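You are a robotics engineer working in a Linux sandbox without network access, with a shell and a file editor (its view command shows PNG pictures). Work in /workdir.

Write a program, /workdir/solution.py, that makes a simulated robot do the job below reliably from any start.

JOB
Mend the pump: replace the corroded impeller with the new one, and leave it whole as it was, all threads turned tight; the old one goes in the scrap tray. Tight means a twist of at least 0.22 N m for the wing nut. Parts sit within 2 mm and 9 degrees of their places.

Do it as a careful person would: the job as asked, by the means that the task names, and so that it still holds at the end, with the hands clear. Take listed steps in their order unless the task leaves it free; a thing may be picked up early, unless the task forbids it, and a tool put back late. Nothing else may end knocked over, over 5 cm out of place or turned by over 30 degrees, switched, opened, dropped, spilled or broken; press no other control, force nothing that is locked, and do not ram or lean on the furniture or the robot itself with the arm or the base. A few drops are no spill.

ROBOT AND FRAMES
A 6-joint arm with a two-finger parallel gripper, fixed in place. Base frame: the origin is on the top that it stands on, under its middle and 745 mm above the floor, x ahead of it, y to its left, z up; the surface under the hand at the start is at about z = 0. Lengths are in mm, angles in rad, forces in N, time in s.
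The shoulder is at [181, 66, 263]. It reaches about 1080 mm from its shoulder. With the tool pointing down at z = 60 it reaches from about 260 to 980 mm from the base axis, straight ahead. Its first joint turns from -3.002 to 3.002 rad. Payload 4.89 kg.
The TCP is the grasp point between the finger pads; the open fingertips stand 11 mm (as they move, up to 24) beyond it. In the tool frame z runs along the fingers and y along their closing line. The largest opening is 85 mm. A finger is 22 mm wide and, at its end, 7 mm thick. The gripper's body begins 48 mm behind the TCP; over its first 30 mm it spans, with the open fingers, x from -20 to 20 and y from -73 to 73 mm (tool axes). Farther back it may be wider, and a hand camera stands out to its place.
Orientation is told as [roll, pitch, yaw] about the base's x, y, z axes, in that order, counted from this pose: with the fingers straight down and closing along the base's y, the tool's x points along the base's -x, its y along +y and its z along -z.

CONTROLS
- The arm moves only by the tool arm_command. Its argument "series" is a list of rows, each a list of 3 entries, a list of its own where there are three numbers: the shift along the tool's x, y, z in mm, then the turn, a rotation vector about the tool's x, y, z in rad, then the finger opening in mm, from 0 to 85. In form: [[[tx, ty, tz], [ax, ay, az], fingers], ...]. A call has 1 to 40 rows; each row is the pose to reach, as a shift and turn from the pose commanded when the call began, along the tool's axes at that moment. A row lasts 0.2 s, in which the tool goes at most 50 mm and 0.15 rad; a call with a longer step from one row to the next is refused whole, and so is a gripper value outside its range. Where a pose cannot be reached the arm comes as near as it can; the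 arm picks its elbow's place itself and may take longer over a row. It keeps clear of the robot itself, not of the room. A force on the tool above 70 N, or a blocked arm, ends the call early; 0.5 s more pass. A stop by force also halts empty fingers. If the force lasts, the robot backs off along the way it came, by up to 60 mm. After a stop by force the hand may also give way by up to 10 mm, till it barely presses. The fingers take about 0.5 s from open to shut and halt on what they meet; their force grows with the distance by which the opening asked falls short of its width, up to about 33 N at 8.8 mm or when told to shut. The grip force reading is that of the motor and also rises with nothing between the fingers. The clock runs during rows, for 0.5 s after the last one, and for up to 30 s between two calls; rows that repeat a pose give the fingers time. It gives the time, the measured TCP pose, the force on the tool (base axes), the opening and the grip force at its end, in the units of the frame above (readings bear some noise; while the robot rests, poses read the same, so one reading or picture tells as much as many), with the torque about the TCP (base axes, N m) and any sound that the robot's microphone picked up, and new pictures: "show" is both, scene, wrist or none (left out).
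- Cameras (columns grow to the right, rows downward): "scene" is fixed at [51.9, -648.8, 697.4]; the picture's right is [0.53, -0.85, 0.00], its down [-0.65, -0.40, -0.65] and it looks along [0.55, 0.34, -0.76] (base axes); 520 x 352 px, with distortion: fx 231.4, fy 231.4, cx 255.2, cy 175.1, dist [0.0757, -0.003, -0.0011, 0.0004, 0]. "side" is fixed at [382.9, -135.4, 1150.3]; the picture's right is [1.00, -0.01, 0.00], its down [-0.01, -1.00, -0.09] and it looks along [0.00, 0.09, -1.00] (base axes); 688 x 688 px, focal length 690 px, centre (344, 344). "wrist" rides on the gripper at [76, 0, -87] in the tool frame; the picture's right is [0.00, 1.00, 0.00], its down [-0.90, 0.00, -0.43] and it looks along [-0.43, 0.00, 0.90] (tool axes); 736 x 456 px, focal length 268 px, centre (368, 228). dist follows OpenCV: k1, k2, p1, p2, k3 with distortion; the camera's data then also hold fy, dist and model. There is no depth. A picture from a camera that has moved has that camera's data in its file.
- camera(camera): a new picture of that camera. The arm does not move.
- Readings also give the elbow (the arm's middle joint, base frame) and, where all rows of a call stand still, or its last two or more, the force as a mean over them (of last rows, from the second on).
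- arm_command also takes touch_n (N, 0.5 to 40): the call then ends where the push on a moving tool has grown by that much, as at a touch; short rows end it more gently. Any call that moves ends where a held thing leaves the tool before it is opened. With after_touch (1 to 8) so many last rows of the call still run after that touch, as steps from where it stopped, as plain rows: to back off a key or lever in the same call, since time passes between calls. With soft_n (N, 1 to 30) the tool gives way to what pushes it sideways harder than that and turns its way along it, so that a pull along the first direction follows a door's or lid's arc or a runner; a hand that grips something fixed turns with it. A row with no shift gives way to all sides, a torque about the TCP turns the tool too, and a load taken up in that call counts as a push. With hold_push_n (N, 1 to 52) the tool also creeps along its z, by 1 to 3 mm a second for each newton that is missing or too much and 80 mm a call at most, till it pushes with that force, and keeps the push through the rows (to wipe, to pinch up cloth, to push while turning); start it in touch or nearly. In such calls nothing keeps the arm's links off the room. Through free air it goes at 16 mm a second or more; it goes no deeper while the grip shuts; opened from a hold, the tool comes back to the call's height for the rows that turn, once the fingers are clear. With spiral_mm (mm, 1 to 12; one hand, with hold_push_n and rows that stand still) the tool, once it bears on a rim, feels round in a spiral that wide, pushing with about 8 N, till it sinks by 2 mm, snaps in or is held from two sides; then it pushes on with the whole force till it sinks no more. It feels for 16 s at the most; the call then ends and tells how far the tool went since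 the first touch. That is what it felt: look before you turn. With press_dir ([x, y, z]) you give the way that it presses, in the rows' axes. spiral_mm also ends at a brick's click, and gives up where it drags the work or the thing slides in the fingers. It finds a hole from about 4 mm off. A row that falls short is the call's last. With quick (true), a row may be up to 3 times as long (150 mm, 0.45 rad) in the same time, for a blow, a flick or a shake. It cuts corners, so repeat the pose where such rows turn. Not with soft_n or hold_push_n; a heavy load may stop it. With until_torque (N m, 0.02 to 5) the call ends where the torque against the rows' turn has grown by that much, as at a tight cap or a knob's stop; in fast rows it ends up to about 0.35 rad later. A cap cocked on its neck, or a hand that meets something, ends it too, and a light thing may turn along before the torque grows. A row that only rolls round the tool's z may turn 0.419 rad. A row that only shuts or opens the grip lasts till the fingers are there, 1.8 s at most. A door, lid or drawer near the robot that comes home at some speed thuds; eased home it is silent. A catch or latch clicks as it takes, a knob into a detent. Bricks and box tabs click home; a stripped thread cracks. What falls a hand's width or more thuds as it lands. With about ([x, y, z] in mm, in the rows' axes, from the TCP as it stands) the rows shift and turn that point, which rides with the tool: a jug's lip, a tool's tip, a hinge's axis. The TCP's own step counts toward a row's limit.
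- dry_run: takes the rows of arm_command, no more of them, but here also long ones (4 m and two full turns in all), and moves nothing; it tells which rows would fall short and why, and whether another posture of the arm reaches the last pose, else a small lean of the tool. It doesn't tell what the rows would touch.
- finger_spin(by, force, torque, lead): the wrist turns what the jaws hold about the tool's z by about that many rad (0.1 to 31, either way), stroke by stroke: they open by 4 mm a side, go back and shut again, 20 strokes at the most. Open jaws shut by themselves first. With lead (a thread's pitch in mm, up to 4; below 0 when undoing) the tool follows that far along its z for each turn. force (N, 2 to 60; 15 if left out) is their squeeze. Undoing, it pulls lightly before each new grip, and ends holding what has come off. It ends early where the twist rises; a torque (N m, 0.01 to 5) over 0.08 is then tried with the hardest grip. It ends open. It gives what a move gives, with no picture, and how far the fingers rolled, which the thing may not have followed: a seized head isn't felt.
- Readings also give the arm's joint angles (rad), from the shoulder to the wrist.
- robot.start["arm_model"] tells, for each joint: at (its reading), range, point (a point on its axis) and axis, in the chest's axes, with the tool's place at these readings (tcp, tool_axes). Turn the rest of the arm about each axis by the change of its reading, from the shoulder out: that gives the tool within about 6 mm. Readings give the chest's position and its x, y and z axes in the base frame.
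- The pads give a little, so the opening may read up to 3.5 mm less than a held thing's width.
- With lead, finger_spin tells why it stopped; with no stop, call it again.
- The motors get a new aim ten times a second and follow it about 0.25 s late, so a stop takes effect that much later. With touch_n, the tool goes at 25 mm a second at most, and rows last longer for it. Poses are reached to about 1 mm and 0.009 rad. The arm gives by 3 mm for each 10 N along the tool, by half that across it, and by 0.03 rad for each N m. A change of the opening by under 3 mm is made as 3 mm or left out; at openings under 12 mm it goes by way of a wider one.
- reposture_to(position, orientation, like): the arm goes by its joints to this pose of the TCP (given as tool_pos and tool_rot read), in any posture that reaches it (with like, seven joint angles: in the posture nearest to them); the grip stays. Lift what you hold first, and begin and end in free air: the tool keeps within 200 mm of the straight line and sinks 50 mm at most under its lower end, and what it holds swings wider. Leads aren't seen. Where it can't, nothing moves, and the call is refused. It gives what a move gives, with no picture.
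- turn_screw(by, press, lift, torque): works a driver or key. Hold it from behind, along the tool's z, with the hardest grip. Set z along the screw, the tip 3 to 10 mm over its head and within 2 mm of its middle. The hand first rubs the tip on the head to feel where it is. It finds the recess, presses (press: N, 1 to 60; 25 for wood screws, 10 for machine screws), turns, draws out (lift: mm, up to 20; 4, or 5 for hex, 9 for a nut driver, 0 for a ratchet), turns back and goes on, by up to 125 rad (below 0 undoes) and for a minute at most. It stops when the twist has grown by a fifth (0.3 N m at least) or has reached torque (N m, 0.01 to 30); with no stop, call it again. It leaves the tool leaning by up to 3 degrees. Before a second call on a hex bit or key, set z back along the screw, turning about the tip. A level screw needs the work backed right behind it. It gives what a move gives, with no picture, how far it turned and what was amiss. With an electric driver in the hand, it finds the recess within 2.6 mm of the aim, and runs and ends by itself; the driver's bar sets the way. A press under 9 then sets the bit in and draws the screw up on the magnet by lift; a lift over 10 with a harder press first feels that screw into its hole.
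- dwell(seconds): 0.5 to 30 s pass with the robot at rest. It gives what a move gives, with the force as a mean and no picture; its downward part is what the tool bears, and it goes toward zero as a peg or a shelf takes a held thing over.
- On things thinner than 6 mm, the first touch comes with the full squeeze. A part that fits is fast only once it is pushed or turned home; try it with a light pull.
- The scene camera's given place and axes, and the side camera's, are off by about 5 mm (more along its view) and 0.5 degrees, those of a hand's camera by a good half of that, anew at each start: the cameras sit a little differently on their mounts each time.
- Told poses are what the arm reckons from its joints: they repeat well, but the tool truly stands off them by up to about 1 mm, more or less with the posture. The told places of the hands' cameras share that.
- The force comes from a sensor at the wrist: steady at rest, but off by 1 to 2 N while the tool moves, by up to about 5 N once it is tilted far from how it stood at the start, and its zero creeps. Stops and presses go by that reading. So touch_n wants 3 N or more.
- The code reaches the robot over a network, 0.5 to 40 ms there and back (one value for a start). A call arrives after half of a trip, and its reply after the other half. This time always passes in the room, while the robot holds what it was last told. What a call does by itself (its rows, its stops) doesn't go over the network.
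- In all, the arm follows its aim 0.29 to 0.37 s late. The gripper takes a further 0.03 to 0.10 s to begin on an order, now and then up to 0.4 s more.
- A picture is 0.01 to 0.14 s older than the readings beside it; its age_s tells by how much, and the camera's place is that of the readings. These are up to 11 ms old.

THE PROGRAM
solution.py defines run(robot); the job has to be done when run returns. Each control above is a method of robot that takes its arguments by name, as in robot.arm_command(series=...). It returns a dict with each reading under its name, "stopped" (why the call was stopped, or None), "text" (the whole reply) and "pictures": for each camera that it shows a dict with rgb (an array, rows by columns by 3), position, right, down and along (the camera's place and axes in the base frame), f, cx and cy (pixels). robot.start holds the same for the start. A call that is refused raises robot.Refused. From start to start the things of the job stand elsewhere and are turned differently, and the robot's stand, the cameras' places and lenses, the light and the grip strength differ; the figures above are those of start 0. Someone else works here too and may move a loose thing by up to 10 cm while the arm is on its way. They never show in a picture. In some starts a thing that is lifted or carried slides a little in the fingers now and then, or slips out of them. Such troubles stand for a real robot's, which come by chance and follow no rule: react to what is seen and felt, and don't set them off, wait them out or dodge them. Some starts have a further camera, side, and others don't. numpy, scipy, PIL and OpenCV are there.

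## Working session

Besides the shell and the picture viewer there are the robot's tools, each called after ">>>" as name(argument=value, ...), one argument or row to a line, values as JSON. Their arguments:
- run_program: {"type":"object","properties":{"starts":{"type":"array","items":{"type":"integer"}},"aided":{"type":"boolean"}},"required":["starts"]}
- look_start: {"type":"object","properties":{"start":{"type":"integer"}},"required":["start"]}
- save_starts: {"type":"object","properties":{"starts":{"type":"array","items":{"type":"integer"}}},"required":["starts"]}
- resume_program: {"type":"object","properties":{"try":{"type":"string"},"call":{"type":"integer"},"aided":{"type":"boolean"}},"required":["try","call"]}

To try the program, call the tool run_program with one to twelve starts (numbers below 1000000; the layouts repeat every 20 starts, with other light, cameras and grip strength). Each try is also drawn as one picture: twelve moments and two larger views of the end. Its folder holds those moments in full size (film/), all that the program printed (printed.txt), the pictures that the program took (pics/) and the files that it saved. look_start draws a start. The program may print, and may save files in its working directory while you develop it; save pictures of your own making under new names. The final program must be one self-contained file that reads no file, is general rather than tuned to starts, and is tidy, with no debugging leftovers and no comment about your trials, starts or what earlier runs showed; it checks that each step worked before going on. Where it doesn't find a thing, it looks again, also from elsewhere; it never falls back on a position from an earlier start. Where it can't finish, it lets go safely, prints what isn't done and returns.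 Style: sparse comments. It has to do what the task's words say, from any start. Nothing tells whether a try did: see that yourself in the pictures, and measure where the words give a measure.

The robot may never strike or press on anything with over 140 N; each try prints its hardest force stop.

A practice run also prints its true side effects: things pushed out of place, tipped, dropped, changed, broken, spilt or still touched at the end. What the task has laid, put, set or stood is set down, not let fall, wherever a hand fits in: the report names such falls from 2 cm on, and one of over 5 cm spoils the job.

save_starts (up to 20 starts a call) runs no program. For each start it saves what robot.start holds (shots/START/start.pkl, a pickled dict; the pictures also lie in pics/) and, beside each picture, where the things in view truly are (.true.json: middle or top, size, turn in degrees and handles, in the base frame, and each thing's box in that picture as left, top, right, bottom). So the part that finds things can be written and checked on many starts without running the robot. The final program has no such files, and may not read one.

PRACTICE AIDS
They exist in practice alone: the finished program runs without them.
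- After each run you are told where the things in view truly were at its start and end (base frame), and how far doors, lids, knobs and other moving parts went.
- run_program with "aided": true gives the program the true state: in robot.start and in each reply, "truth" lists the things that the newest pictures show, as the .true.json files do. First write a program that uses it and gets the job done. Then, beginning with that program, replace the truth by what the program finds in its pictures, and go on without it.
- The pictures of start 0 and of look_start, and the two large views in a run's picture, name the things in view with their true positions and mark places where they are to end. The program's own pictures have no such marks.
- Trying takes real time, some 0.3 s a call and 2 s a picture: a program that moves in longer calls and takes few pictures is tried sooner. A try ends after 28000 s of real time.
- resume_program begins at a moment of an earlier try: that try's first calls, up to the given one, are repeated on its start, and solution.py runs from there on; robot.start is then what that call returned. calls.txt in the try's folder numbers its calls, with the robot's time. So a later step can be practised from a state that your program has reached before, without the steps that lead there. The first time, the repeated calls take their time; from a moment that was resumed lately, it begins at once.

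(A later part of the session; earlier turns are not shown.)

```bash
cd /workdir; wc -l dev/*.py; cat dev/arm.py dev/see.py
```

```text
   269 dev/arm.py
    59 dev/base.py
   153 dev/collect.py
   195 dev/collect2.py
     1 dev/conf.py
    83 dev/debug.py
    26 dev/e1.py
    30 dev/e2.py
    54 dev/e3.py
    31 dev/e4.py
    21 dev/e5.py
    18 dev/e6.py
    21 dev/e7.py
    11 dev/e8.py
    15 dev/e9.py
     8 dev/ed.py
    15 dev/g1.py
    19 dev/g2.py
    23 dev/g3.py
   612 dev/job.py
    72 dev/loop.py
    32 dev/off.py
   380 dev/parts.py
   385 dev/plan.py
    24 dev/sab.py
   264 dev/see.py
    10 dev/t1.py
     7 dev/t10.py
    45 dev/t11.py
    15 dev/t12.py
    54 dev/t13.py
    34 dev/t2.py
    21 dev/t3.py
    10 dev/t4.py
    10 dev/t5.py
    10 dev/t6.py
    23 dev/t7.py
     6 dev/t8.py
    61 dev/t9.py
    22 dev/vis.py
  3149 total
import collections
import functools
import itertools
import math

import cv2
import numpy as np
from scipy import ndimage, optimize
from scipy.spatial.distance import cdist
from scipy.spatial.transform import Rotation

PI = math.pi
UP = np.array([0.0, 0.0, 1.0])
DOWN = np.diag([-1.0, 1.0, -1.0])
EYE = np.array([76.0, 0.0, -87.0])


class Missed(Exception):
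    """Something went wrong that another attempt may mend."""


class Trouble(Exception):
    """The job can't be finished."""


def turn(vector):
    return cv2.Rodrigues(np.array(vector, float))[0]


def rz(angle):
    return turn([0, 0, angle])


def heading(angle):
    return np.array([math.cos(angle), math.sin(angle), 0.0])


def bearing(v):
    return math.atan2(v[1], v[0])


def wrap(angle, period=2 * PI):
    return (angle + period / 2) % period - period / 2


def at(point, z):
    return np.array([point[0], point[1], z], float)


def apart(a, b):
    return math.hypot(a[0] - b[0], a[1] - b[1])


def attitude(yaw, lean):
    return turn(lean) @ rz(yaw) @ DOWN


def fingertip(opening):
    """How far the fingertips stand beyond the TCP."""
    return 24 - 57.15 * (0.995 - math.sqrt(1 - (opening / 114.3 - 0.105) ** 2))


FINGER_BOXES = 9


def hand_boxes(opening):
    """The hand as boxes in the tool frame: first what its camera sees, then the rest."""
    w, tip = opening / 2, fingertip(opening)
    finger = [((-11, w, tip - 20), (11, w + 8, tip)), ((-11, w, tip - 40), (11, w + 13, tip - 20)),
              ((-20, w, tip - 62), (20, w + 32, tip - 33)), ((-20, 0, -90), (20, 62 + w / 4, tip - 50))]
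    other = [((lo[0], -hi[1], lo[2]), (hi[0], -lo[1], hi[2])) for lo, hi in finger]
    return np.array(finger + other + [((-36, -36, -80), (36, 36, -62)), ((-38, -38, -150), (38, 38, -80)),
                                      ((38, -24, -118), (100, 24, -74)), ((-46, -46, -300), (46, 46, -150))])


def box_points(low, high, gap):
    ticks = [np.linspace(a, b, math.ceil((b - a) / gap) + 1) for a, b in zip(low, high)]
    return np.stack(np.meshgrid(*ticks), -1).reshape(-1, 3)


@functools.lru_cache(maxsize=None)
def hand_points(opening):
    return np.vstack([box_points(low, high, 11 if high[2] > -30 else 19) for low, high in hand_boxes(opening)])


class Pose:
    """A TCP position, an unwrapped yaw, a finger opening and a lean off the vertical."""

    def __init__(self, pos, yaw, grip, lean=(0, 0, 0)):
        self.pos, self.yaw, self.grip = np.array(pos, float), float(yaw), float(grip)
        self.lean = np.array(lean, float)
        self.axes = attitude(self.yaw, self.lean)

    def but(self, **changes):
        fields = dict(pos=self.pos, yaw=self.yaw, grip=self.grip, lean=self.lean)
        return Pose(**{**fields, **changes})

    def raised(self, dz):
        return self.but(pos=self.pos + dz * UP)

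    def backed(self, distance):
        return self.but(pos=self.pos - distance * self.axes[:, 2])

    def toward(self, other, t):
        return Pose(self.pos + t * (other.pos - self.pos), self.yaw + t * (other.yaw - self.yaw),
                    other.grip, self.lean + t * (other.lean - self.lean))


class Arm:
    """Moves in absolute poses and keeps track of the pose that was last commanded."""

    ROLL = 2.93

    def __init__(self, robot):
        self.robot, self.last = robot, robot.start
        model = robot.start["arm_model"]
        self.pivot = np.array(model["point"][0]) + robot.start["chest position"]
        joints = np.array(model["point"] + [model["tcp"]]) - model["point"][0]
        ahead, aside, up = (joints @ rz(model["at"][0])).T
        self.offset, self.forearm_offset, self.shoulder_offset = aside[-1], aside[4], aside[1]
        self.upper_arm, self.forearm = np.hypot(np.diff(ahead), np.diff(up))[2:4]
        last_axis = np.array(model["axis"][-1])
        self.hand_length = (joints[-1] - joints[5]) @ last_axis
        self.wrist_length = np.linalg.norm(joints[-1] - joints[5] - self.hand_length * last_axis)
        self.column = np.linspace(at(self.pivot, 0), self.pivot, 7)
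        self.cmd = self.measured(85)
        self.halted = False

    def measured(self, grip):
        joints = self.last["joint angles"]
        axes = Rotation.from_euler("xyz", self.last["tool_rot"]).as_matrix()
        yaw = math.atan2(axes[1, 0] - axes[0, 1], axes[0, 0] + axes[1, 1])
        yaw = joints[0] - joints[-1] + wrap(yaw - joints[0] + joints[-1])
        lean = Rotation.from_matrix(axes @ rz(-yaw)).as_rotvec()
        return Pose(self.last["tool_pos"], yaw, grip, lean)

    @property
    def now(self):
        return self.measured(self.cmd.grip)

    @property
    def width(self):
        return self.last["width"]

    @property
    def force(self):
        return np.array(self.last.get("mean force", self.last["ft_force"]))

    def neutral(self, pos):
        """The yaw at which the last joint stands in the middle of its range."""
        r = max(apart(pos, self.pivot), 1.01 * abs(self.offset))
        return bearing(pos - self.pivot) - math.asin(self.offset / r)

    def links(self, pose):
        """The middle line of the arm from the wrist to the shoulder, with the elbow up."""
        axis = pose.axes[:, 2]
        wrist = pose.pos - self.hand_length * axis
        side = heading(self.neutral(wrist) + PI / 2)
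        link = np.cross(side, axis)
        knuckle = wrist + self.wrist_length * link / (np.linalg.norm(link) + 1e-9)
        end = knuckle + (self.forearm_offset - self.offset) * side
        back = self.pivot + self.forearm_offset * side - end
        far = np.linalg.norm(back)
        bend = math.acos(np.clip((far ** 2 + self.forearm ** 2 - self.upper_arm ** 2) / (2 * far * self.forearm), -1, 1))
        elbow = end + turn(bend * side) @ back * self.forearm / far
        joints = (wrist, knuckle, end, elbow, elbow + (self.shoulder_offset - self.forearm_offset) * side,
                  self.pivot + self.shoulder_offset * side)
        return np.vstack([np.linspace(a, b, n, endpoint=False) for a, b, n in zip(joints, joints[1:], (2, 3, 9, 3, 9))])

    def body(self, pose):
        """The middle line of all the robot but its hand."""
        return np.vstack([self.links(pose), self.column])

    def awkward(self, pose):
        """Whether the arm would be all but stretched, or the wrist or the hand too near to the robot itself."""
        body, hand = self.body(pose), pose.pos + hand_points(round(pose.grip))[::3] @ pose.axes.T
        return bool(np.linalg.norm(body[5] - self.pivot) > 0.95 * (self.upper_arm + self.forearm)
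                    or cdist(body[:6], self.column).min() < 144 or cdist(hand, body[17:]).min() < 78)

    def upright(self, pose):
        """The pose without its lean; close to the robot it is turned about the wrist."""
        plumb = pose.but(lean=(0, 0, 0))
        return plumb.but(pos=at(self.links(pose)[0], pose.pos[2] + 40)) if self.awkward(plumb) else plumb

    def yaws(self, pos, yaw, period):
        """All equivalents of a yaw that the wrist allows at pos."""
        middle = self.neutral(pos)
        first = middle + wrap(yaw - middle, period)
        return [y for y in first + period * np.arange(-12, 13) if abs(y - middle) < self.ROLL]

    def series(self, poses):
        here = self.cmd
        return [[(here.axes.T @ (p.pos - here.pos)).tolist(),
                 Rotation.from_matrix(here.axes.T @ p.axes).as_rotvec().tolist(), p.grip] for p in poses]

    def rows(self, poses, step):
        rows, a = [], self.cmd
        for b in poses:
            shift, tilt = np.linalg.norm(b.pos - a.pos), np.linalg.norm(b.lean - a.lean)
            only_roll = rows and shift < 1 and tilt < 1e-6
            angle = abs(b.yaw - a.yaw) + tilt
            n = max(1, math.ceil(shift / step), math.ceil(angle / (0.4 if only_roll else 0.14)))
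            rows += [a.toward(b, (i + 1) / n) for i in range(n)]
            a = b
        return rows

    def reaches(self, *poses):
        ways, a = [], self.cmd
        for b in poses:
            n = max(1, math.ceil(abs(b.yaw - a.yaw) / 1.5))
            ways += [a.toward(b, (i + 1) / n) for i in range(n)]
            a = b
        series, before = self.series(ways), np.zeros(3)
        for row in series:
            # Long rows need their turns counted on past half a turn.
            angle = np.linalg.norm(row[1]) + 1e-9
            before = min((np.array(row[1]) * (1 + k * 2 * PI / angle) for k in (0, -1)),
                         key=lambda v: np.linalg.norm(v - before))
            row[1] = before.tolist()
        if len(series) > 40:
            series = [series[round(i)] for i in np.linspace(0, len(series) - 1, 40)]
        try:
            return "would fall short" not in self.robot.dry_run(series=series)
        except self.robot.Refused:
            return False

    def move(self, *poses, step=40, show=None, **options):
        """Runs through the poses; False if a touch, a force or the arm's reach ended it early."""
        rows = self.rows(poses, step)
        while rows:
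            part, rows = rows[:40], rows[40:]
            extra = {"show": show} if show and not rows else {}
            self.last = self.robot.arm_command(series=self.series(part), **extra, **options)
            self.short = any(key.startswith("out of reach") for key in self.last)
            self.halted = bool(self.last["stopped"]) or self.short
            self.cmd = part[-1]
            if self.halted or "hold_push_n" in options:
                self.cmd = self.now
            if self.halted:
                return False
        return True

    def lines(self, goal):
        """Ways to the goal: the straight one, then swings round the first joint. A leaning tool travels upright."""
        here = self.cmd
        far = np.linalg.norm(here.axes - goal.axes) > 0.5 or apart(here.pos, goal.pos) > 60
        a, b = (self.upright(p) if far and np.linalg.norm(p.lean) > 0.2 else p for p in (here, goal))
        yield [here, a, b, goal]
        r0, r1 = apart(a.pos, self.pivot), apart(b.pos, self.pivot)
        a0, a1 = bearing(a.pos - self.pivot), bearing(b.pos - self.pivot)
        swing = np.clip(a1 - a0, -0.5, 0.5)
        for r, dz in ((r0, 0), (r0, 30), (r0 + 15, 60), (r1, 0), (max(r0, r1) + 80, 0)):
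            yield [here, a] + [a.toward(b, t / 2).but(pos=at(self.pivot + r * heading(a0 + t * swing), a.pos[2] + dz))
                               for t in (0, 0.5, 1)] + [b, goal]

    def trim(self):
        """In free air: draws the record of the commanded pose toward the measured one."""
        now = self.now
        parted = np.linalg.norm(now.pos - self.cmd.pos) > 1.5 or np.abs(now.axes - self.cmd.axes).max() > 0.012
        self.cmd = now if parted else self.cmd.toward(now, 0.4)

    def settle(self, pose):
        self.trim()
        self.move(pose, pose)

    def grip(self, opening, show=None):
        pose = self.cmd.but(grip=opening)
        self.move(pose, pose, pose, show=show)
        return self.width


class Place:
    """Where a part is: the middle of its foot and its axes."""

    def __init__(self, pos, axes):
        self.pos, self.axes = np.array(pos, float), axes

    @property
    def yaw(self):
        return math.atan2(self.axes[1, 0] - self.axes[0, 1], self.axes[0, 0] + self.axes[1, 1])

    @property
    def tilt(self):
        return math.acos(min(1.0, self.axes[2, 2]))

    def __call__(self, points):
        return self.pos + np.asarray(points, float) @ self.axes.T

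    def local(self, points):
        return (np.asarray(points, float) - self.pos) @ self.axes

    def within(self, frame):
        return Place((self.pos - frame.pos) @ frame.axes, frame.axes.T @ self.axes)

    def carried(self, frame):
        return Place(frame.pos + frame.axes @ self.pos, frame.axes @ self.axes)

    def nudged(self, change, pivot=0.0):
        axes = turn(change[3:]) @ self.axes
        return Place(self.pos + change[:3] + pivot * (self.axes[:, 2] - axes[:, 2]), axes)


def circle(radius, z, n=36, centre=(0, 0), span=(0, 2 * PI)):
    t = span[0] + (np.arange(n) + 0.5) * (span[1] - span[0]) / n
    return np.stack([centre[0] + radius * np.cos(t), centre[1] + radius * np.sin(t), np.full(n, float(z))], 1)


def arc(radius, z, n, centre=(0, 0), span=(0, 2 * PI)):
    half = (span[1] - span[0]) / n / 2
    return circle(radius, z, n + 1, centre, (span[0] - half, span[1] + half))


def square(side, z, margin=1.2):
    edge = np.linspace([side / 2, margin - side / 2, z], [side / 2, side / 2 - margin, z], 6)
    return [edge @ rz(k * PI / 2).T for k in range(4)]


def ramp(x, zero, one):
    return np.clip((x - zero) / (one - zero), 0, 1)


def chroma(rgb):
    logs = np.log(cv2.GaussianBlur(rgb.astype(np.float32), (0, 0), 0.6) + 8)
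    return logs[..., 0] - logs[..., 1], logs[..., 2] - logs[..., 1]


class Camera:
    """The geometry of a picture; mount corrects the camera's told place and axes."""

    def __init__(self, picture, mount=np.zeros(6)):
        self.picture, self.mount = picture, mount
        self.told = Rotation.from_matrix([picture[k] for k in ("right", "down", "along")]).as_matrix()

    def camera(self, mount=None):
        mount = self.mount if mount is None else mount
        return self.picture["position"] + mount[:3] @ self.told, turn(mount[3:]) @ self.told

    @property
    def origin(self):
        return self.camera()[0]

    def project(self, points, mount=None):
        origin, axes = self.camera(mount)
        p = self.picture
        q = (np.asarray(points, float) - origin) @ axes.T
        depth = np.maximum(q[..., 2], 1e-3)
        x, y = np.clip(q[..., 0] / depth, -30, 30), np.clip(q[..., 1] / depth, -30, 30)
        if p.get("dist") is not None:
            k1, k2, p1, p2, k3 = p["dist"]
            r2 = np.minimum(x * x + y * y, 3)
            radial = 1 + r2 * (k1 + r2 * (k2 + r2 * k3))
            x, y = (x * radial + 2 * p1 * x * y + p2 * (r2 + 2 * x * x),
                    y * radial + p1 * (r2 + 2 * y * y) + 2 * p2 * x * y)
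        return np.stack([p["cx"] + p["f"] * x - 0.5, p["cy"] + (p.get("fy") or p["f"]) * y - 0.5], -1)

    def rays(self, uv):
        p = self.picture
        flat = (uv + 0.5 - [p["cx"], p["cy"]]) / p["f"]
        return np.concatenate([flat, np.ones_like(flat[..., :1])], -1) @ self.camera()[1]

    def coarse(self, test):
        """The picture of a test that is made on every fourth ray."""
        rows, columns = self.picture["rgb"].shape[:2]
        rays = self.rays(np.stack(np.meshgrid(np.arange(1.5, columns, 4), np.arange(1.5, rows, 4)), -1))
        return cv2.resize(test(rays / np.linalg.norm(rays, axis=-1)[..., None]).astype(np.float32), (columns, rows))

    def onto(self, point, z):
        """The point at height z that lies on the same line of sight."""
        origin = self.origin
        return origin + (point - origin) * (z - origin[2]) / (point[2] - origin[2])

    def read(self, image, points):
        return sample(image, self.project(points))


def common_colours(a, b):
    counts = ndimage.gaussian_filter(np.histogram2d(a, b, 101, [[-0.505, 0.505]] * 2)[0], 1.5)
    return [colour[:2] for _, colour in peaks(counts, lattice(np.zeros(3), 0.5, 0.01), -0.5, 0.13, 2)]


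def wood_tint(picture, pump=None):
    """The table's colour: the commonest round the pump, or else the warmer of table and floor."""
    a, b = chroma(picture["rgb"])
    if pump is None:
        return max(common_colours(a.ravel(), b.ravel()), key=lambda colour: colour[0] - colour[1])
    uv = Camera(picture).project(np.vstack([circle(r, 0, 2 * r, pump) for r in range(110, 240, 4)]))
    uv = uv[sample(np.ones(a.shape), uv) > 0.99]
    return common_colours(sample(a, uv), sample(b, uv))[0]


class View(Camera):
    """A picture with maps of its materials, told apart by how their colours differ from the table's."""

    def __init__(self, picture, tint, mount=np.zeros(6), hand=None, body=None):
        super().__init__(picture, mount)
        rgb = picture["rgb"].astype(np.float32)
        a, b = chroma(rgb)
        a, b = a - np.float32(tint[0]), b - np.float32(tint[1])
        self.light = rgb[..., 1]
        self.warmth = rgb[..., 0] * math.exp(-tint[0]) - rgb[..., 2] * math.exp(-tint[1])
        self.clear = np.ones(a.shape, np.float32)
        if hand is not None:
            for box in hand_boxes(hand.grip)[:FINGER_BOXES]:
                corners = hand.pos + box_points(*box, 1000) @ hand.axes.T
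                hull = cv2.convexHull(self.project(corners).astype(np.float32))
                cv2.fillConvexPoly(self.clear, np.round(hull).astype(np.int32), 0)
            self.clear = cv2.erode(self.clear, np.ones((9, 9), np.uint8))
        if body is not None:
            body = body - self.origin
            grazing = np.sqrt(((body ** 2).sum(1) - 62 ** 2).clip(0))
            self.clear *= self.coarse(lambda rays: (rays @ body.T < grazing).all(-1))
        self.wood = ramp(np.hypot(a, b), 0.13, 0.07) * self.clear
        self.tan = ramp(np.hypot(a - 0.07, b + 0.21), 0.14, 0.08) * self.clear
        self.blue = ramp(b - a, 0.45, 0.7) * ramp(b, 0.15, 0.25) * self.clear
        self.brass = ramp(-b, 0.27, 0.4) * ramp(a, 0.36, 0.26) * self.clear
        self.red = ramp(a, 0.3, 0.45) * ramp(b, -0.2, -0.08) * self.clear
        self.green = ramp(-a, 0.17, 0.25) * ramp(-a - b, 0.1, 0.18) * ramp(b, -0.2, -0.1) * self.clear
        grey = ramp(b - a, 0, 0.28) * ramp(b - a, 0.6, 0.4) * ramp(np.abs(a + b), 0.25, 0.15) * self.clear
        self.steel = cv2.morphologyEx(grey, cv2.MORPH_OPEN, np.ones((3, 3), np.uint8))


def sample(image, uv):
    values = ndimage.map_coordinates(image, [uv[..., 1].ravel(), uv[..., 0].ravel()], order=1)
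    return values.reshape(uv.shape[:-1])


def lattice(centre, half, cell):
    t = np.arange(-round(half / cell), round(half / cell) + 1) * cell
    x, y = np.meshgrid(t, t, indexing="ij")
    return np.stack([x, y, 0 * x], -1) + centre


def disc(radius, cell, inner=-1.0):
    r = np.linalg.norm(lattice(np.zeros(3), radius, cell), axis=-1)
    kernel = ((r <= radius) & (r > inner)).astype(np.float32)
    return kernel / kernel.sum()


def spread(image, kernel):
    return cv2.filter2D(image.astype(np.float32), -1, kernel, borderType=cv2.BORDER_CONSTANT)


def peaks(score, points, least, gap, most=6):
    score, found = score.copy(), []
    while len(found) < most and score.max() > least:
        i = np.unravel_index(score.argmax(), score.shape)
        found.append((float(score[i]), points[i]))
        score[np.linalg.norm(points - points[i], axis=-1) < gap] = -1
    return found


def find_pump(views):
    """Likely places of the pump's axis: a blue column on a tan board with bare table round it."""
    points = lattice(np.zeros(3), 900, 10)
    column = np.vstack([circle(25, z, 4) for z in (70, 105, 140, 170)])
    total = np.zeros(points.shape[:2])
    for view in views:
        def share(image, shape, where):
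            return view.read(image, where[..., None, :] + shape).mean(-1)
        blue = view.read(cv2.blur(view.blue, (5, 5)), points + 140 * UP) > 0.3
        near = points[blue]
        total[blue] += (share(view.blue, column, near) ** 2 * (0.05 + share(view.tan, circle(68, 16, 24), near))
                        * (0.05 + share(view.wood, circle(150, 0, 24), near)))
    return [point for _, point in peaks(total, points, 0.01, 120, 3)]


def find_ring(views, centre, half):
    """The cover's brass ring at the height of centre: (score, place of its middle)."""
    points, scores = lattice(centre, half, 1.0), []
    for view in views:
        warm = view.read(np.maximum(view.warmth, 0) / (view.light + 20), points).clip(0, 0.4) / 0.4
        rim = spread(view.read(view.blue, points), disc(20, 1, 17))
        core = spread(view.read(view.brass + view.tan, points), disc(9, 1))
        scores.append(spread(warm, disc(15, 1, 12)) * rim * (1 - core))
    return (peaks(np.mean(scores, 0), points, 0, 50, 1) or [(0, centre)])[0]


class Outline:
    """Edges of a part. Seen from above, the named picture is higher to the left of each edge."""

    def __init__(self, *runs):
        self.points = np.vstack([(run[1:] + run[:-1]) / 2 for _, run in runs])
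        self.ahead = np.vstack([run[1:] for _, run in runs])
        self.images = np.concatenate([[name] * (len(run) - 1) for name, run in runs])

    def snap(self, view, project, reach):
        uv = project(self.points)
        along = project(self.ahead) - uv
        normal = np.stack([-along[:, 1], along[:, 0]], 1) / np.linalg.norm(along, axis=1)[:, None]
        steps = np.arange(-reach - 2, reach + 2.1, 0.5)
        lines = uv[:, None] + normal[:, None] * steps[:, None]
        values = np.zeros(lines.shape[:2])
        for name in set(self.images):
            gain = 1 if name in ("light", "warmth") else 60
            values[self.images == name] = gain * sample(getattr(view, name), lines[self.images == name])
        drop = -ndimage.gaussian_filter1d(values, 1.5, axis=1, order=1, mode="nearest")
        best = 4 + (drop * np.exp(-0.5 * (steps / (1.3 * reach)) ** 2))[:, 4:-4].argmax(1)
        before, top, after = (drop[np.arange(len(uv)), best + k] for k in (-1, 0, 1))
        bend = np.maximum(2 * top - before - after, 1e-6)
        offset = steps[best] + 0.25 * np.clip((after - before) / bend, -1, 1)
        shown = sample(view.clear, lines).min(1) > 0.5
        return uv + normal * offset[:, None], normal, shown & (top > 1.2) & (top >= np.maximum(before, after)), shown


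def fit_outline(views, outline, project, freedom, reaches=(6, 3, 2)):
    """Parameters that lay the outline on its edges, and the share of what shows that lies on one."""
    freedom = np.array(freedom, float)
    x = np.zeros(len(freedom))
    for reach in reaches:
        snaps = [outline.snap(view, lambda p: project(x * freedom, view, p), reach) for view in views]

        def misses(y):
            return np.concatenate([((project(y * freedom, view, outline.points) - uv) * normal).sum(1)[good]
                                   for view, (uv, normal, good, _) in zip(views, snaps)])
        x = optimize.least_squares(lambda y: np.r_[np.arcsinh(misses(y) / 0.3), y], x, x_scale=1.0).x
    shown = np.concatenate([snap[3] for snap in snaps])
    return x * freedom, float((np.abs(misses(x)) < 1.1).sum() / max(shown.sum(), 0.4 * len(shown)))


def fit_place(views, outline, guess, freedom, reaches):
    change, share = fit_outline(views, outline, lambda x, view, p: view.project(guess.nudged(x)(p)), freedom, reaches)
    return guess.nudged(change), share


RING = Outline(("warmth", arc(14.8, 0, 48)))


def calibrate(views, centre):
    """The hand camera's error of mounting and the pump's axis, from the ring seen from many sides."""
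    def project(x, view, points):
        return view.project(centre + [x[6], x[7], 0] + points * (1 + x[8]), x[:6])
    x, share = fit_outline(views, RING, project, [4, 4, 4, 0.006, 0.006, 0.006, 10, 10, 0.02], (12, 8, 4, 2))
    return x[:6], centre + [x[6], x[7], 0], share
```

```bash
cd /workdir; cat dev/parts.py
```

```text
def nut_faces():
    """The wing nut as quads that run anticlockwise seen from outside."""
    quads = []
    section = [(7.5, 0), (7.3, 11), (3.6, 11), (3.6, 0)]
    for low, high in zip(section, section[1:] + section[:1]):
        a, b = circle(*low, 16), circle(*high, 16)
        quads += list(np.stack([a, np.roll(a, -1, 0), np.roll(b, -1, 0), b], 1))
    wing = np.array([(7, 0, 1.5), (16, 0, 9), (17, 0, 19), (13.5, 0, 22), (9, 0, 20), (6, 0, 11)], float)
    a, b = wing - [0, 2, 0], wing + [0, 2, 0]
    sides = [a[[0, 1, 2, 3]], a[[0, 3, 4, 5]], b[[3, 2, 1, 0]], b[[5, 4, 3, 0]]]
    sides += list(np.stack([b, np.roll(b, -1, 0), np.roll(a, -1, 0), a], 1)[:5])
    quads = np.array(quads + sides + [q * [-1, -1, 1] for q in sides])
    normals = np.cross(quads[:, 2] - quads[:, 0], quads[:, 3] - quads[:, 1])
    return quads, normals / np.linalg.norm(normals, axis=1)[:, None]


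def drum(radius, low, high, centre=(0, 0)):
    return np.vstack([circle(radius, z, 10 + int(radius / 3), centre) for z in (low, high)])


def attitudes(spins):
    return [rz(a) @ turn([tilt, 0, 0]) @ rz(spin - a) for tilt in np.radians([0, 25, 50, 72, 92, 115, 135, 158, 180])
            for a in np.linspace(0, 2 * PI, 1 + int(17 * math.sin(tilt)), endpoint=False) for spin in spins]


def best_spin(place, period, score):
    return max((Place(place.pos, place.axes @ rz(spin)) for spin in np.arange(0, period, 0.02)), key=score)


class Patch:
    """The part of a picture round a thing, for comparing with drawings of it."""

    def __init__(self, thing, view, point):
        self.thing, self.view, self.zoom = thing, view, min(1.0, 25 / thing.radius)
        self.scale = self.zoom * view.picture["f"] / max(60.0, (point - view.origin) @ view.camera()[1][2])
        self.unit = self.scale * thing.radius
        half = int(1.82 * self.unit) + 3
        self.corner, self.size = np.round(self.zoom * view.project(point)) - half, (2 * half + 1,) * 2
        warp = np.float32([[self.zoom, 0, -self.corner[0]], [0, self.zoom, -self.corner[1]]])
        self.shown, self.clear = (cv2.warpAffine(cv2.GaussianBlur(m, (0, 0), 0.6 / self.zoom - 0.5), warp, self.size)
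                                  for m in (thing.material(view) * view.clear, view.clear))

    def draw(self, place):
        canvas = np.zeros(3 * np.array(self.size), np.uint8)
        self.thing.paint(canvas, place, self.view.origin, lambda points: np.round(
            ((self.zoom * self.view.project(points) - self.corner) * 3 + 1) * 16).astype(np.int32))
        small = cv2.resize(canvas, self.size, interpolation=cv2.INTER_AREA)
        return cv2.GaussianBlur(small.astype(np.float32) / 255, (0, 0), 0.8)

    def likeness(self, place):
        """How well a drawing of the thing at that place agrees, and the share of it that is in sight."""
        drawn = self.draw(place)
        weight = self.clear * cv2.GaussianBlur(drawn, (0, 0), 0.18 * self.unit).clip(0, 0.02)
        total = weight.sum() + 1e-6
        a, b = (m - (m * weight).sum() / total for m in (drawn, self.shown))
        agreement = (a * b * weight).sum() / math.sqrt((a * a * weight).sum() * (b * b * weight).sum() + 1e-9)
        return agreement, (drawn * self.clear).sum() / (drawn.sum() + 1e-6)

    def slide(self, place):
        """The best likeness for any small shift of the drawing, and that shift in space."""
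        reach = int(0.59 * self.unit) + 1
        drawn = self.draw(place)[reach:-reach, reach:-reach]
        _, best, _, (u, v) = cv2.minMaxLoc(cv2.matchTemplate(self.shown, drawn, cv2.TM_CCOEFF_NORMED))
        return best, np.array([u - reach, v - reach, 0]) @ self.view.camera()[1] / self.scale


class Thing:
    """solids are rounded boxes (x, y, half x, half y, radius, top) about the middle of its foot."""

    def __init__(self, name):
        self.name, self.place, self.lost, self.failed = name, None, True, []

    def seen(self, place):
        self.place, self.lost = place, False

    @property
    def centre(self):
        return self.place([0, 0, self.middle])

    @property
    def body(self):
        return self.place, self.solids

    def signs(self, view, points):
        """How well a patch of its material, within a ring free of it, stands at each point."""
        image, score = self.material(view), np.zeros(points.shape[:-1])
        some = view.read(cv2.blur(image, (9, 9)), points) > 0.1
        near, (inner, outer) = points[some][:, None], self.blob
        core = np.vstack([circle(inner, 0, 12), circle(0.65 * inner, 0, 6)])
        score[some] = view.read(image, near + core).mean(-1) - view.read(image, near + circle(outer, 0, 16)).mean(-1)
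        return score.clip(0)


# A way to grip a part that isn't the plain one. askew bounds the angle between the tool and its axis; cant tips the
# closing line. A "firm" grip can turn it, in a "loose" one it swings, a "rough" one only carries it to a freer place.
Handle = collections.namedtuple("Handle", "yaws pinch depth width askew kind cost cant", defaults=("firm", 0.0, 0.0))


class Part(Thing):
    """A thing to be carried. hold, opening and width belong to its plain grasp; righting is the greatest
    tilt at which it can be set down to end upright; sure is the likeness from which it counts as found."""

    def __init__(self, name):
        super().__init__(name)
        self.grasp, self.in_hand, self.grip = None, None, 0.0

    @property
    def body(self):
        if self.place.tilt < 0.1:
            return self.place, self.solids
        top = self.place(self.points)[:, 2].max()
        return Place(at(self.centre, 0), np.eye(3)), [(0, 0, 0, 0, self.radius, top)]

    @property
    def light(self):
        return self.weight < 2

    def plain_yaws(self, place):
        return place.yaw, PI

    def about(self, centre, axes):
        return Place(centre - self.middle * axes[:, 2], axes)

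    def match(self, views, seeds, free, tries=1, doubt=lambda place: 0):
        """The place at which drawings of it look most like the pictures, and their likeness."""
        centre = np.mean([seed([0, 0, self.middle]) for seed in seeds], 0)
        views = [view for view in views if view.read(view.clear, centre + circle(8, 0, 8)).mean() > 0.7] or views
        patches = [Patch(self, view, centre) for view in views]
        steps = np.diag([math.sqrt(self.radius / 17)] * 3 + [0.08] * 3)[free]

        def rough(seed):
            scores, shifts = zip(*(patch.slide(seed) for patch in patches))
            middle = seed([0, 0, self.middle])
            points = [middle + s if 2 in free else v.onto(middle + s, middle[2]) for v, s in zip(views, shifts)]
            return self.about(np.mean(points, 0), seed.axes), np.mean(scores)

        def polish(guess):
            def unlikeness(x):
                scores, shares = np.transpose([p.likeness(guess.nudged(x @ steps, self.middle)) for p in patches])
                return -(scores @ shares) / max(shares.sum(), 0.5 * len(patches))
            simplex = np.vstack([np.zeros(len(free)), np.eye(len(free))])
            result = optimize.minimize(unlikeness, simplex[0], method="Nelder-Mead",
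                                       options=dict(initial_simplex=simplex, xatol=0.04, fatol=1e-3, maxfev=500))
            return guess.nudged(result.x @ steps, self.middle), -result.fun

        guesses = [place for place, _ in sorted(map(rough, seeds), key=lambda r: -r[1])]
        flipped = [place for place in guesses if place.axes[:, 2] @ guesses[0].axes[:, 2] < -0.5]
        overturned = [place for place in guesses if place.tilt > 3]
        guesses = guesses[:tries] + flipped[:tries // 3] + overturned[:tries // 4]
        return max(map(polish, guesses), key=lambda r: r[1] - doubt(r[0]))

    def refit(self, views, place):
        """Its place if it has at most been shifted and turned on its level, else None."""
        turns = PI / 12 * (np.arange(12) if place.tilt < 0.1 else np.arange(-2, 3))
        centre = place([0, 0, self.middle])
        place, score = self.match(views, [self.about(centre, rz(a) @ place.axes) for a in turns], [0, 1, 5])
        return place if score > 0.68 else None

    def marks(self, views, place):
        """From 0 to 1, how well its inner features bear out the place."""
        return 0.0

    def examine(self, views, centre, bench, grace):
        """Its place in any attitude near centre, or None. grace lowers the likeness that is asked for."""
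        def doubt(place):
            points = place(self.points)
            unsupported = max(bench.rise(points, -4, self), -bench.rise(points, 4, self))
            missed = sum(grasp.start.axes[:, 2] @ place.axes[:, 2] > 0.8 for grasp in self.failed)
            return 0.005 * np.clip(unsupported - 4, 0, 12) + 0.02 * missed - 0.1 * self.marks(views, place)

        def resting(place):
            return Place(place.pos + np.clip(bench.rise(place(self.points), -4, self), -20, 20) * UP, place.axes)

        for view in views:
            view.clear = view.clear * bench.unhidden(view, centre[2] - self.middle + 6, self)
        reach = np.full(3, 12 + 0.7 * self.radius)
        points = centre + box_points(-reach, reach, reach[0] / 10)
        points = points[points[:, 2] > 4]
        centre = points[np.prod([self.signs(view, points) for view in views], 0).argmax()]
        seeds = [resting(self.about(centre, axes)) for axes in attitudes(self.spins)]
        free, _ = self.match(views, seeds, list(range(6)), 7, doubt)
        centre, spins = free([0, 0, self.middle]), np.r_[self.spins, self.spins[1:] - np.diff(self.spins) / 2]
        free, score = self.match(views, [self.about(centre, free.axes @ rz(s)) for s in spins], list(range(6)), 2, doubt)
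        flat, flat_score = self.match(views, [self.about(centre, rz(s)) for s in spins], [0, 1, 2, 5])
        place = flat if free.tilt < 0.14 or flat_score - doubt(flat) > score - doubt(free) - 0.02 else free
        if max(score, flat_score) + 0.1 * self.marks(views, place) < self.sure - grace:
            return None
        sunk = bench.rise(place(self.points), -2, self)
        return Place(place.pos + sunk * (abs(sunk) < 4) * UP, place.axes)


class Nut(Part):
    quads, normals = nut_faces()
    solids = [(0, 0, 0, 0, 18, 22)]
    points = np.unique(np.vstack([quads, (quads + np.roll(quads, 1, 1)) / 2]).reshape(-1, 3).round(2), axis=0)
    radius, middle, blob, spins = 17, 9.0, (6.5, 27), np.arange(8) * PI / 8
    hold, opening, width, weight, righting, sure = 36.0, 22, 4, 0.2, 0.5, 0.72

    def material(self, view):
        return view.steel

    def paint(self, canvas, place, eye, pixels):
        """Steel looks grey where it mirrors the room, not the table."""
        quads, normals = place(self.quads), self.normals @ place.axes.T
        sight = quads.mean(1) - eye
        far = np.linalg.norm(sight, axis=1)
        facing = (sight * normals).sum(1) / far
        shade = 0.25 + 0.75 * ramp(sight[:, 2] / far - 2 * facing * normals[:, 2], -0.45, 0.15)
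        corners = pixels(quads)
        for i in np.argsort(-far):
            if facing[i] < 0:
                cv2.fillConvexPoly(canvas, corners[i], int(255 * shade[i]), cv2.LINE_8, 4)

    def handles(self):
        x, y, _ = self.place.axes.T
        if abs(y[2]) < 0.65:
            yield Handle(bearing(y) + PI / 2 + np.array([0, -0.3, 0.3, -0.6, 0.6]), (0, 0, 6.5), 4, 15, (0, 2.3))
        if abs(x[2]) < 0.45:
            yield Handle([bearing(x) + PI / 2], (0, 0, 14), 4 + 17 * abs(x[2]), 33, (0, 2.3), cost=0.5)


ON_A_LEVEL = (5, 5, 0.01, 1e-4, 1e-4, 0.2)


class Round(Part):
    """A part made of convex pieces, with a round neck to grip."""

    def paint(self, canvas, place, eye, pixels):
        for piece in self.pieces:
            cv2.fillConvexPoly(canvas, cv2.convexHull(pixels(place(piece))), 255, cv2.LINE_8, 4)

    def level_yaws(self):
        """The yaws at which the fingers close square to its axis."""
        axis = self.place.axes[:, 2]
        return np.arange(12) * PI / 12 if abs(axis[2]) > 0.985 else [bearing(axis)]

    def refit(self, views, place):
        if place.tilt > 0.1:
            return super().refit(views, place)
        guess = self.rough(views, place)
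        if guess is not None:
            place, share = fit_place(views, self.edges, guess, ON_A_LEVEL, self.reaches)
            return place if share > self.least else None


class Cover(Round):
    solids = [(0, 0, 0, 0, 46, 19), (0, 0, 0, 0, 30, 22), (0, 0, 0, 0, 20, 52), (0, 0, 68, 0, 12, 10),
              (0, -59, 12, 18, 0, 29)]
    pieces = [drum(46, 0, 17), drum(20, 17, 52), drum(12, 0, 10, (68, 0)), drum(12, 0, 10, (-68, 0)),
              box_points((-68, -10, 0), (68, 10, 10), 50), drum(13, 40, 76, (0, 16)) @ turn([-PI / 2, 0, 0])]
    points = np.vstack(pieces)
    edges = Outline(("warmth", arc(14.8, 52, 40)), ("warmth", arc(12.2, 9.7, 24, (68, 0), (2.1, -2.1))),
                    ("warmth", arc(12.2, 9.7, 24, (-68, 0), (PI + 2.1, PI - 2.1))))
    radius, middle, blob, spins = 82, 27.0, (38, 100), np.arange(14) * PI / 7
    hold, opening, width, weight, righting, sure = 54.0, 64, 40, 4.7, 0.42, 0.98
    reaches, least, play = (6, 3, 2), 0.45, (3, 0.2, 3, 0.005, 0.005, 0.1)
    twist = None

    def material(self, view):
        shown = np.maximum(view.blue, view.brass)
        return np.maximum(shown, ndimage.binary_erosion(ndimage.binary_fill_holes(shown > 0.5)))

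    def plain_yaws(self, place):
        """Once it has come off the pump, it is gripped from the side that served there."""
        return (place.yaw, PI) if self.twist is None else (place.yaw + self.twist, 2 * PI)

    def handles(self):
        """The neck; if that is down, the outlet or a lug, whichever doesn't point at the table."""
        u, v, _ = self.place.axes.T
        if self.place.tilt < 2.2:
            yield Handle(self.level_yaws(), (0, 0, 43), 9, 40, (0, 0.8))
        for pinch, out, across, width, cost in (((0, -62, 16), -v, u, 26, 0), ((68, 0, 5), u, v, 24, 1.5),
                                                ((-68, 0, 5), -u, v, 24, 1.5)):
            if self.place.tilt > 1.2 and out[2] > -0.3 and abs(across[2]) < 0.7:
                yaw, cant = bearing(across) - PI / 2, math.asin(across[2])
                yield Handle([yaw], pinch, 12, width, (0, PI), "loose", cost + 3 * abs(cant), cant * heading(yaw))

    def marks(self, views, place):
        """The outlet ends in a brass band, and a neck that faces the camera shows its ring."""
        band, ring = place(circle(8, 72, 12, (0, 16)) @ turn([-PI / 2, 0, 0])), place(circle(14, 52, 24))
        sights = [view.origin - ring[0] for view in views]
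        rings = [view.read(cv2.dilate(view.brass, np.ones((7, 7))), ring).mean() for view, sight in zip(views, sights)
                 if sight @ place.axes[:, 2] > 0.4 * np.linalg.norm(sight)]
        return float(ramp(max(view.read(view.brass, band).mean() for view in views), 0.1, 0.5)
                     - ramp(max(rings, default=1), 0.4, 0.1))

    def spun(self, views, place):
        """The place turned about its axis till the lugs and the outlet lie where they are seen."""
        lugs = np.vstack([circle(7, 10, 8, (u, 0)) for u in (-68, -55, 55, 68)])
        beside = np.array([(u, v, 10) for u in (-68, -60, 60, 68) for v in (-19, 19)])
        outlet = np.array([(u, v, 27) for u in (-6, 0, 6) for v in (-73, -78)])
        return best_spin(place, 2 * PI, lambda p: 0.15 * p.axes[:, 0] @ place.axes[:, 0] + sum(
            2 * view.read(view.blue, p(lugs)).mean() - view.read(view.blue, p(beside)).mean()
            + view.read(view.brass, p(outlet)).mean() for view in views))

    def rough(self, views, before):
        score, top = find_ring(views[:1], before([0, 0, 52]), 45)
        return self.spun(views, Place(top - 52 * UP, before.axes)) if score > 0.12 else None

    def examine(self, views, centre, bench, grace):
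        """While its ring faces up, that tells more than its outline."""
        score, top = max((find_ring(views, centre + dz * UP, 70) for dz in range(-30, 61, 5)), key=lambda r: r[0])
        ring, share = fit_place(views, RING, Place(top, np.eye(3)), (5, 5, 5, 0.3, 0.3, 1e-4), (6, 4, 3, 2))
        if score > 0.12 and share > 0.5:
            guess = self.spun(views, Place(ring([0, 0, -52]), ring.axes))
            place, share = fit_place(views, self.edges, guess, (5, 5, 5, 0.1, 0.1, 0.1), (8, 6, 3, 2))
            if share > 0.6:
                return place if place.tilt > 0.1 else Place(place([0, 0, 52]) - 52 * UP, rz(place.yaw))
        return super().examine(views, centre, bench, grace)


class Impeller(Round):
    solids = [(0, 0, 0, 0, 31, 10), (0, 0, 0, 0, 12, 25)]
    pieces = [np.vstack([drum(31, 0, 4), circle(24, 10, 18)]), drum(12, 0, 25)]
    points = np.vstack(pieces + [drum(12, 13, 19)])
    radius, middle, blob, spins = 31, 6.0, (22, 40), np.zeros(1)
    hold, opening, width, weight, righting, sure = 35.5, 46, 24, 1.5, 1.8, 0.85
    reaches, least, play = (4, 2, 1.5), 0.3, (0.12, 0.05, 3, 0.005, 0.005, 0.1)

    def __init__(self, name, colour):
        super().__init__(name)
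        self.colour = colour
        rim = (colour, arc(31.2, 4, 40))
        self.rim, self.edges = Outline(rim), Outline(rim, *[("light", edge[::-1]) for edge in square(8.2, 24.4)])

    def material(self, view):
        return cv2.morphologyEx(getattr(view, self.colour), cv2.MORPH_CLOSE, np.ones((7, 7), np.uint8))

    def plain_yaws(self, place):
        return place.yaw, PI / 8

    def handles(self):
        if self.place.tilt < 1.2:
            yield Handle(self.level_yaws(), (0, 0, 19), 5, 24, (0, 0.6))
        else:
            yield Handle(self.level_yaws(), (0, 0, 2), 10, 62, (0, PI))

    def marks(self, views, place):
        """The bore shows dark on whichever face is up."""
        z = 25 * (place.axes[2, 2] > 0)
        bore, face = (np.array([view.read(view.light, place(circle(r, z, 12))) for view in views]) for r in (2.5, 8.5))
        return float(ramp(1 - bore.mean(1) / (face.min(1) + 1), 0, 0.4).mean())

    def rough(self, views, before):
        view = views[0]
        points = lattice(before([0, 0, self.middle]), 40, 1.5)
        best = peaks(ndimage.gaussian_filter(self.signs(view, points), 3), points, 0.3, 200)
        if not best:
            return None
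        guess = Place(at(best[0][1], before.pos[2]), np.eye(3))
        foot = fit_place([view], self.rim, guess, ON_A_LEVEL, (12, 6, 3))[0].pos
        inside, outside = (np.vstack(square(side, 24.4, side / 2 - 3.2)) for side in (6.2, 10.4))
        return best_spin(Place(foot, np.eye(3)), PI / 2, lambda place: (
            view.read(view.light, place(outside)) - view.read(view.light, place(inside))).mean())


class Tray(Thing):
    solids = [(0, 0, 53, 63, 0, 4), (-52, 0, 0, 62, 3.5, 28), (52, 0, 0, 62, 3.5, 28), (0, -62, 52, 0, 3.5, 28),
              (0, 62, 52, 0, 3.5, 28)]
    radius, middle, blob = 85, 20.0, (48, 100)

    def material(self, view):
        return view.red

    def refit(self, views, place):
        points = lattice(at(place.pos, 26), 190, 2)
        red = np.mean([view.read(view.red, points) for view in views], 0)
        best = (0.0, None)
        for yaw in np.arange(60) * PI / 60:
            beyond = (np.abs(lattice(np.zeros(3), 104, 2) @ rz(yaw))[..., :2] - [56, 66]).max(-1)
            inside, outside = (beyond > -18) & (beyond < 0), (beyond > 0) & (beyond < 15)
            score = spread(red, (inside / inside.sum() - outside / outside.sum()).astype(np.float32))
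            if score.max() > best[0]:
                best = (score.max(), Place(at(points.reshape(-1, 3)[score.argmax()], 0), rz(yaw)))
        return best[1] if best[0] > 0.5 else None

    def examine(self, views, centre, bench, grace):
        return self.refit(views, Place(centre, np.eye(3)))
```

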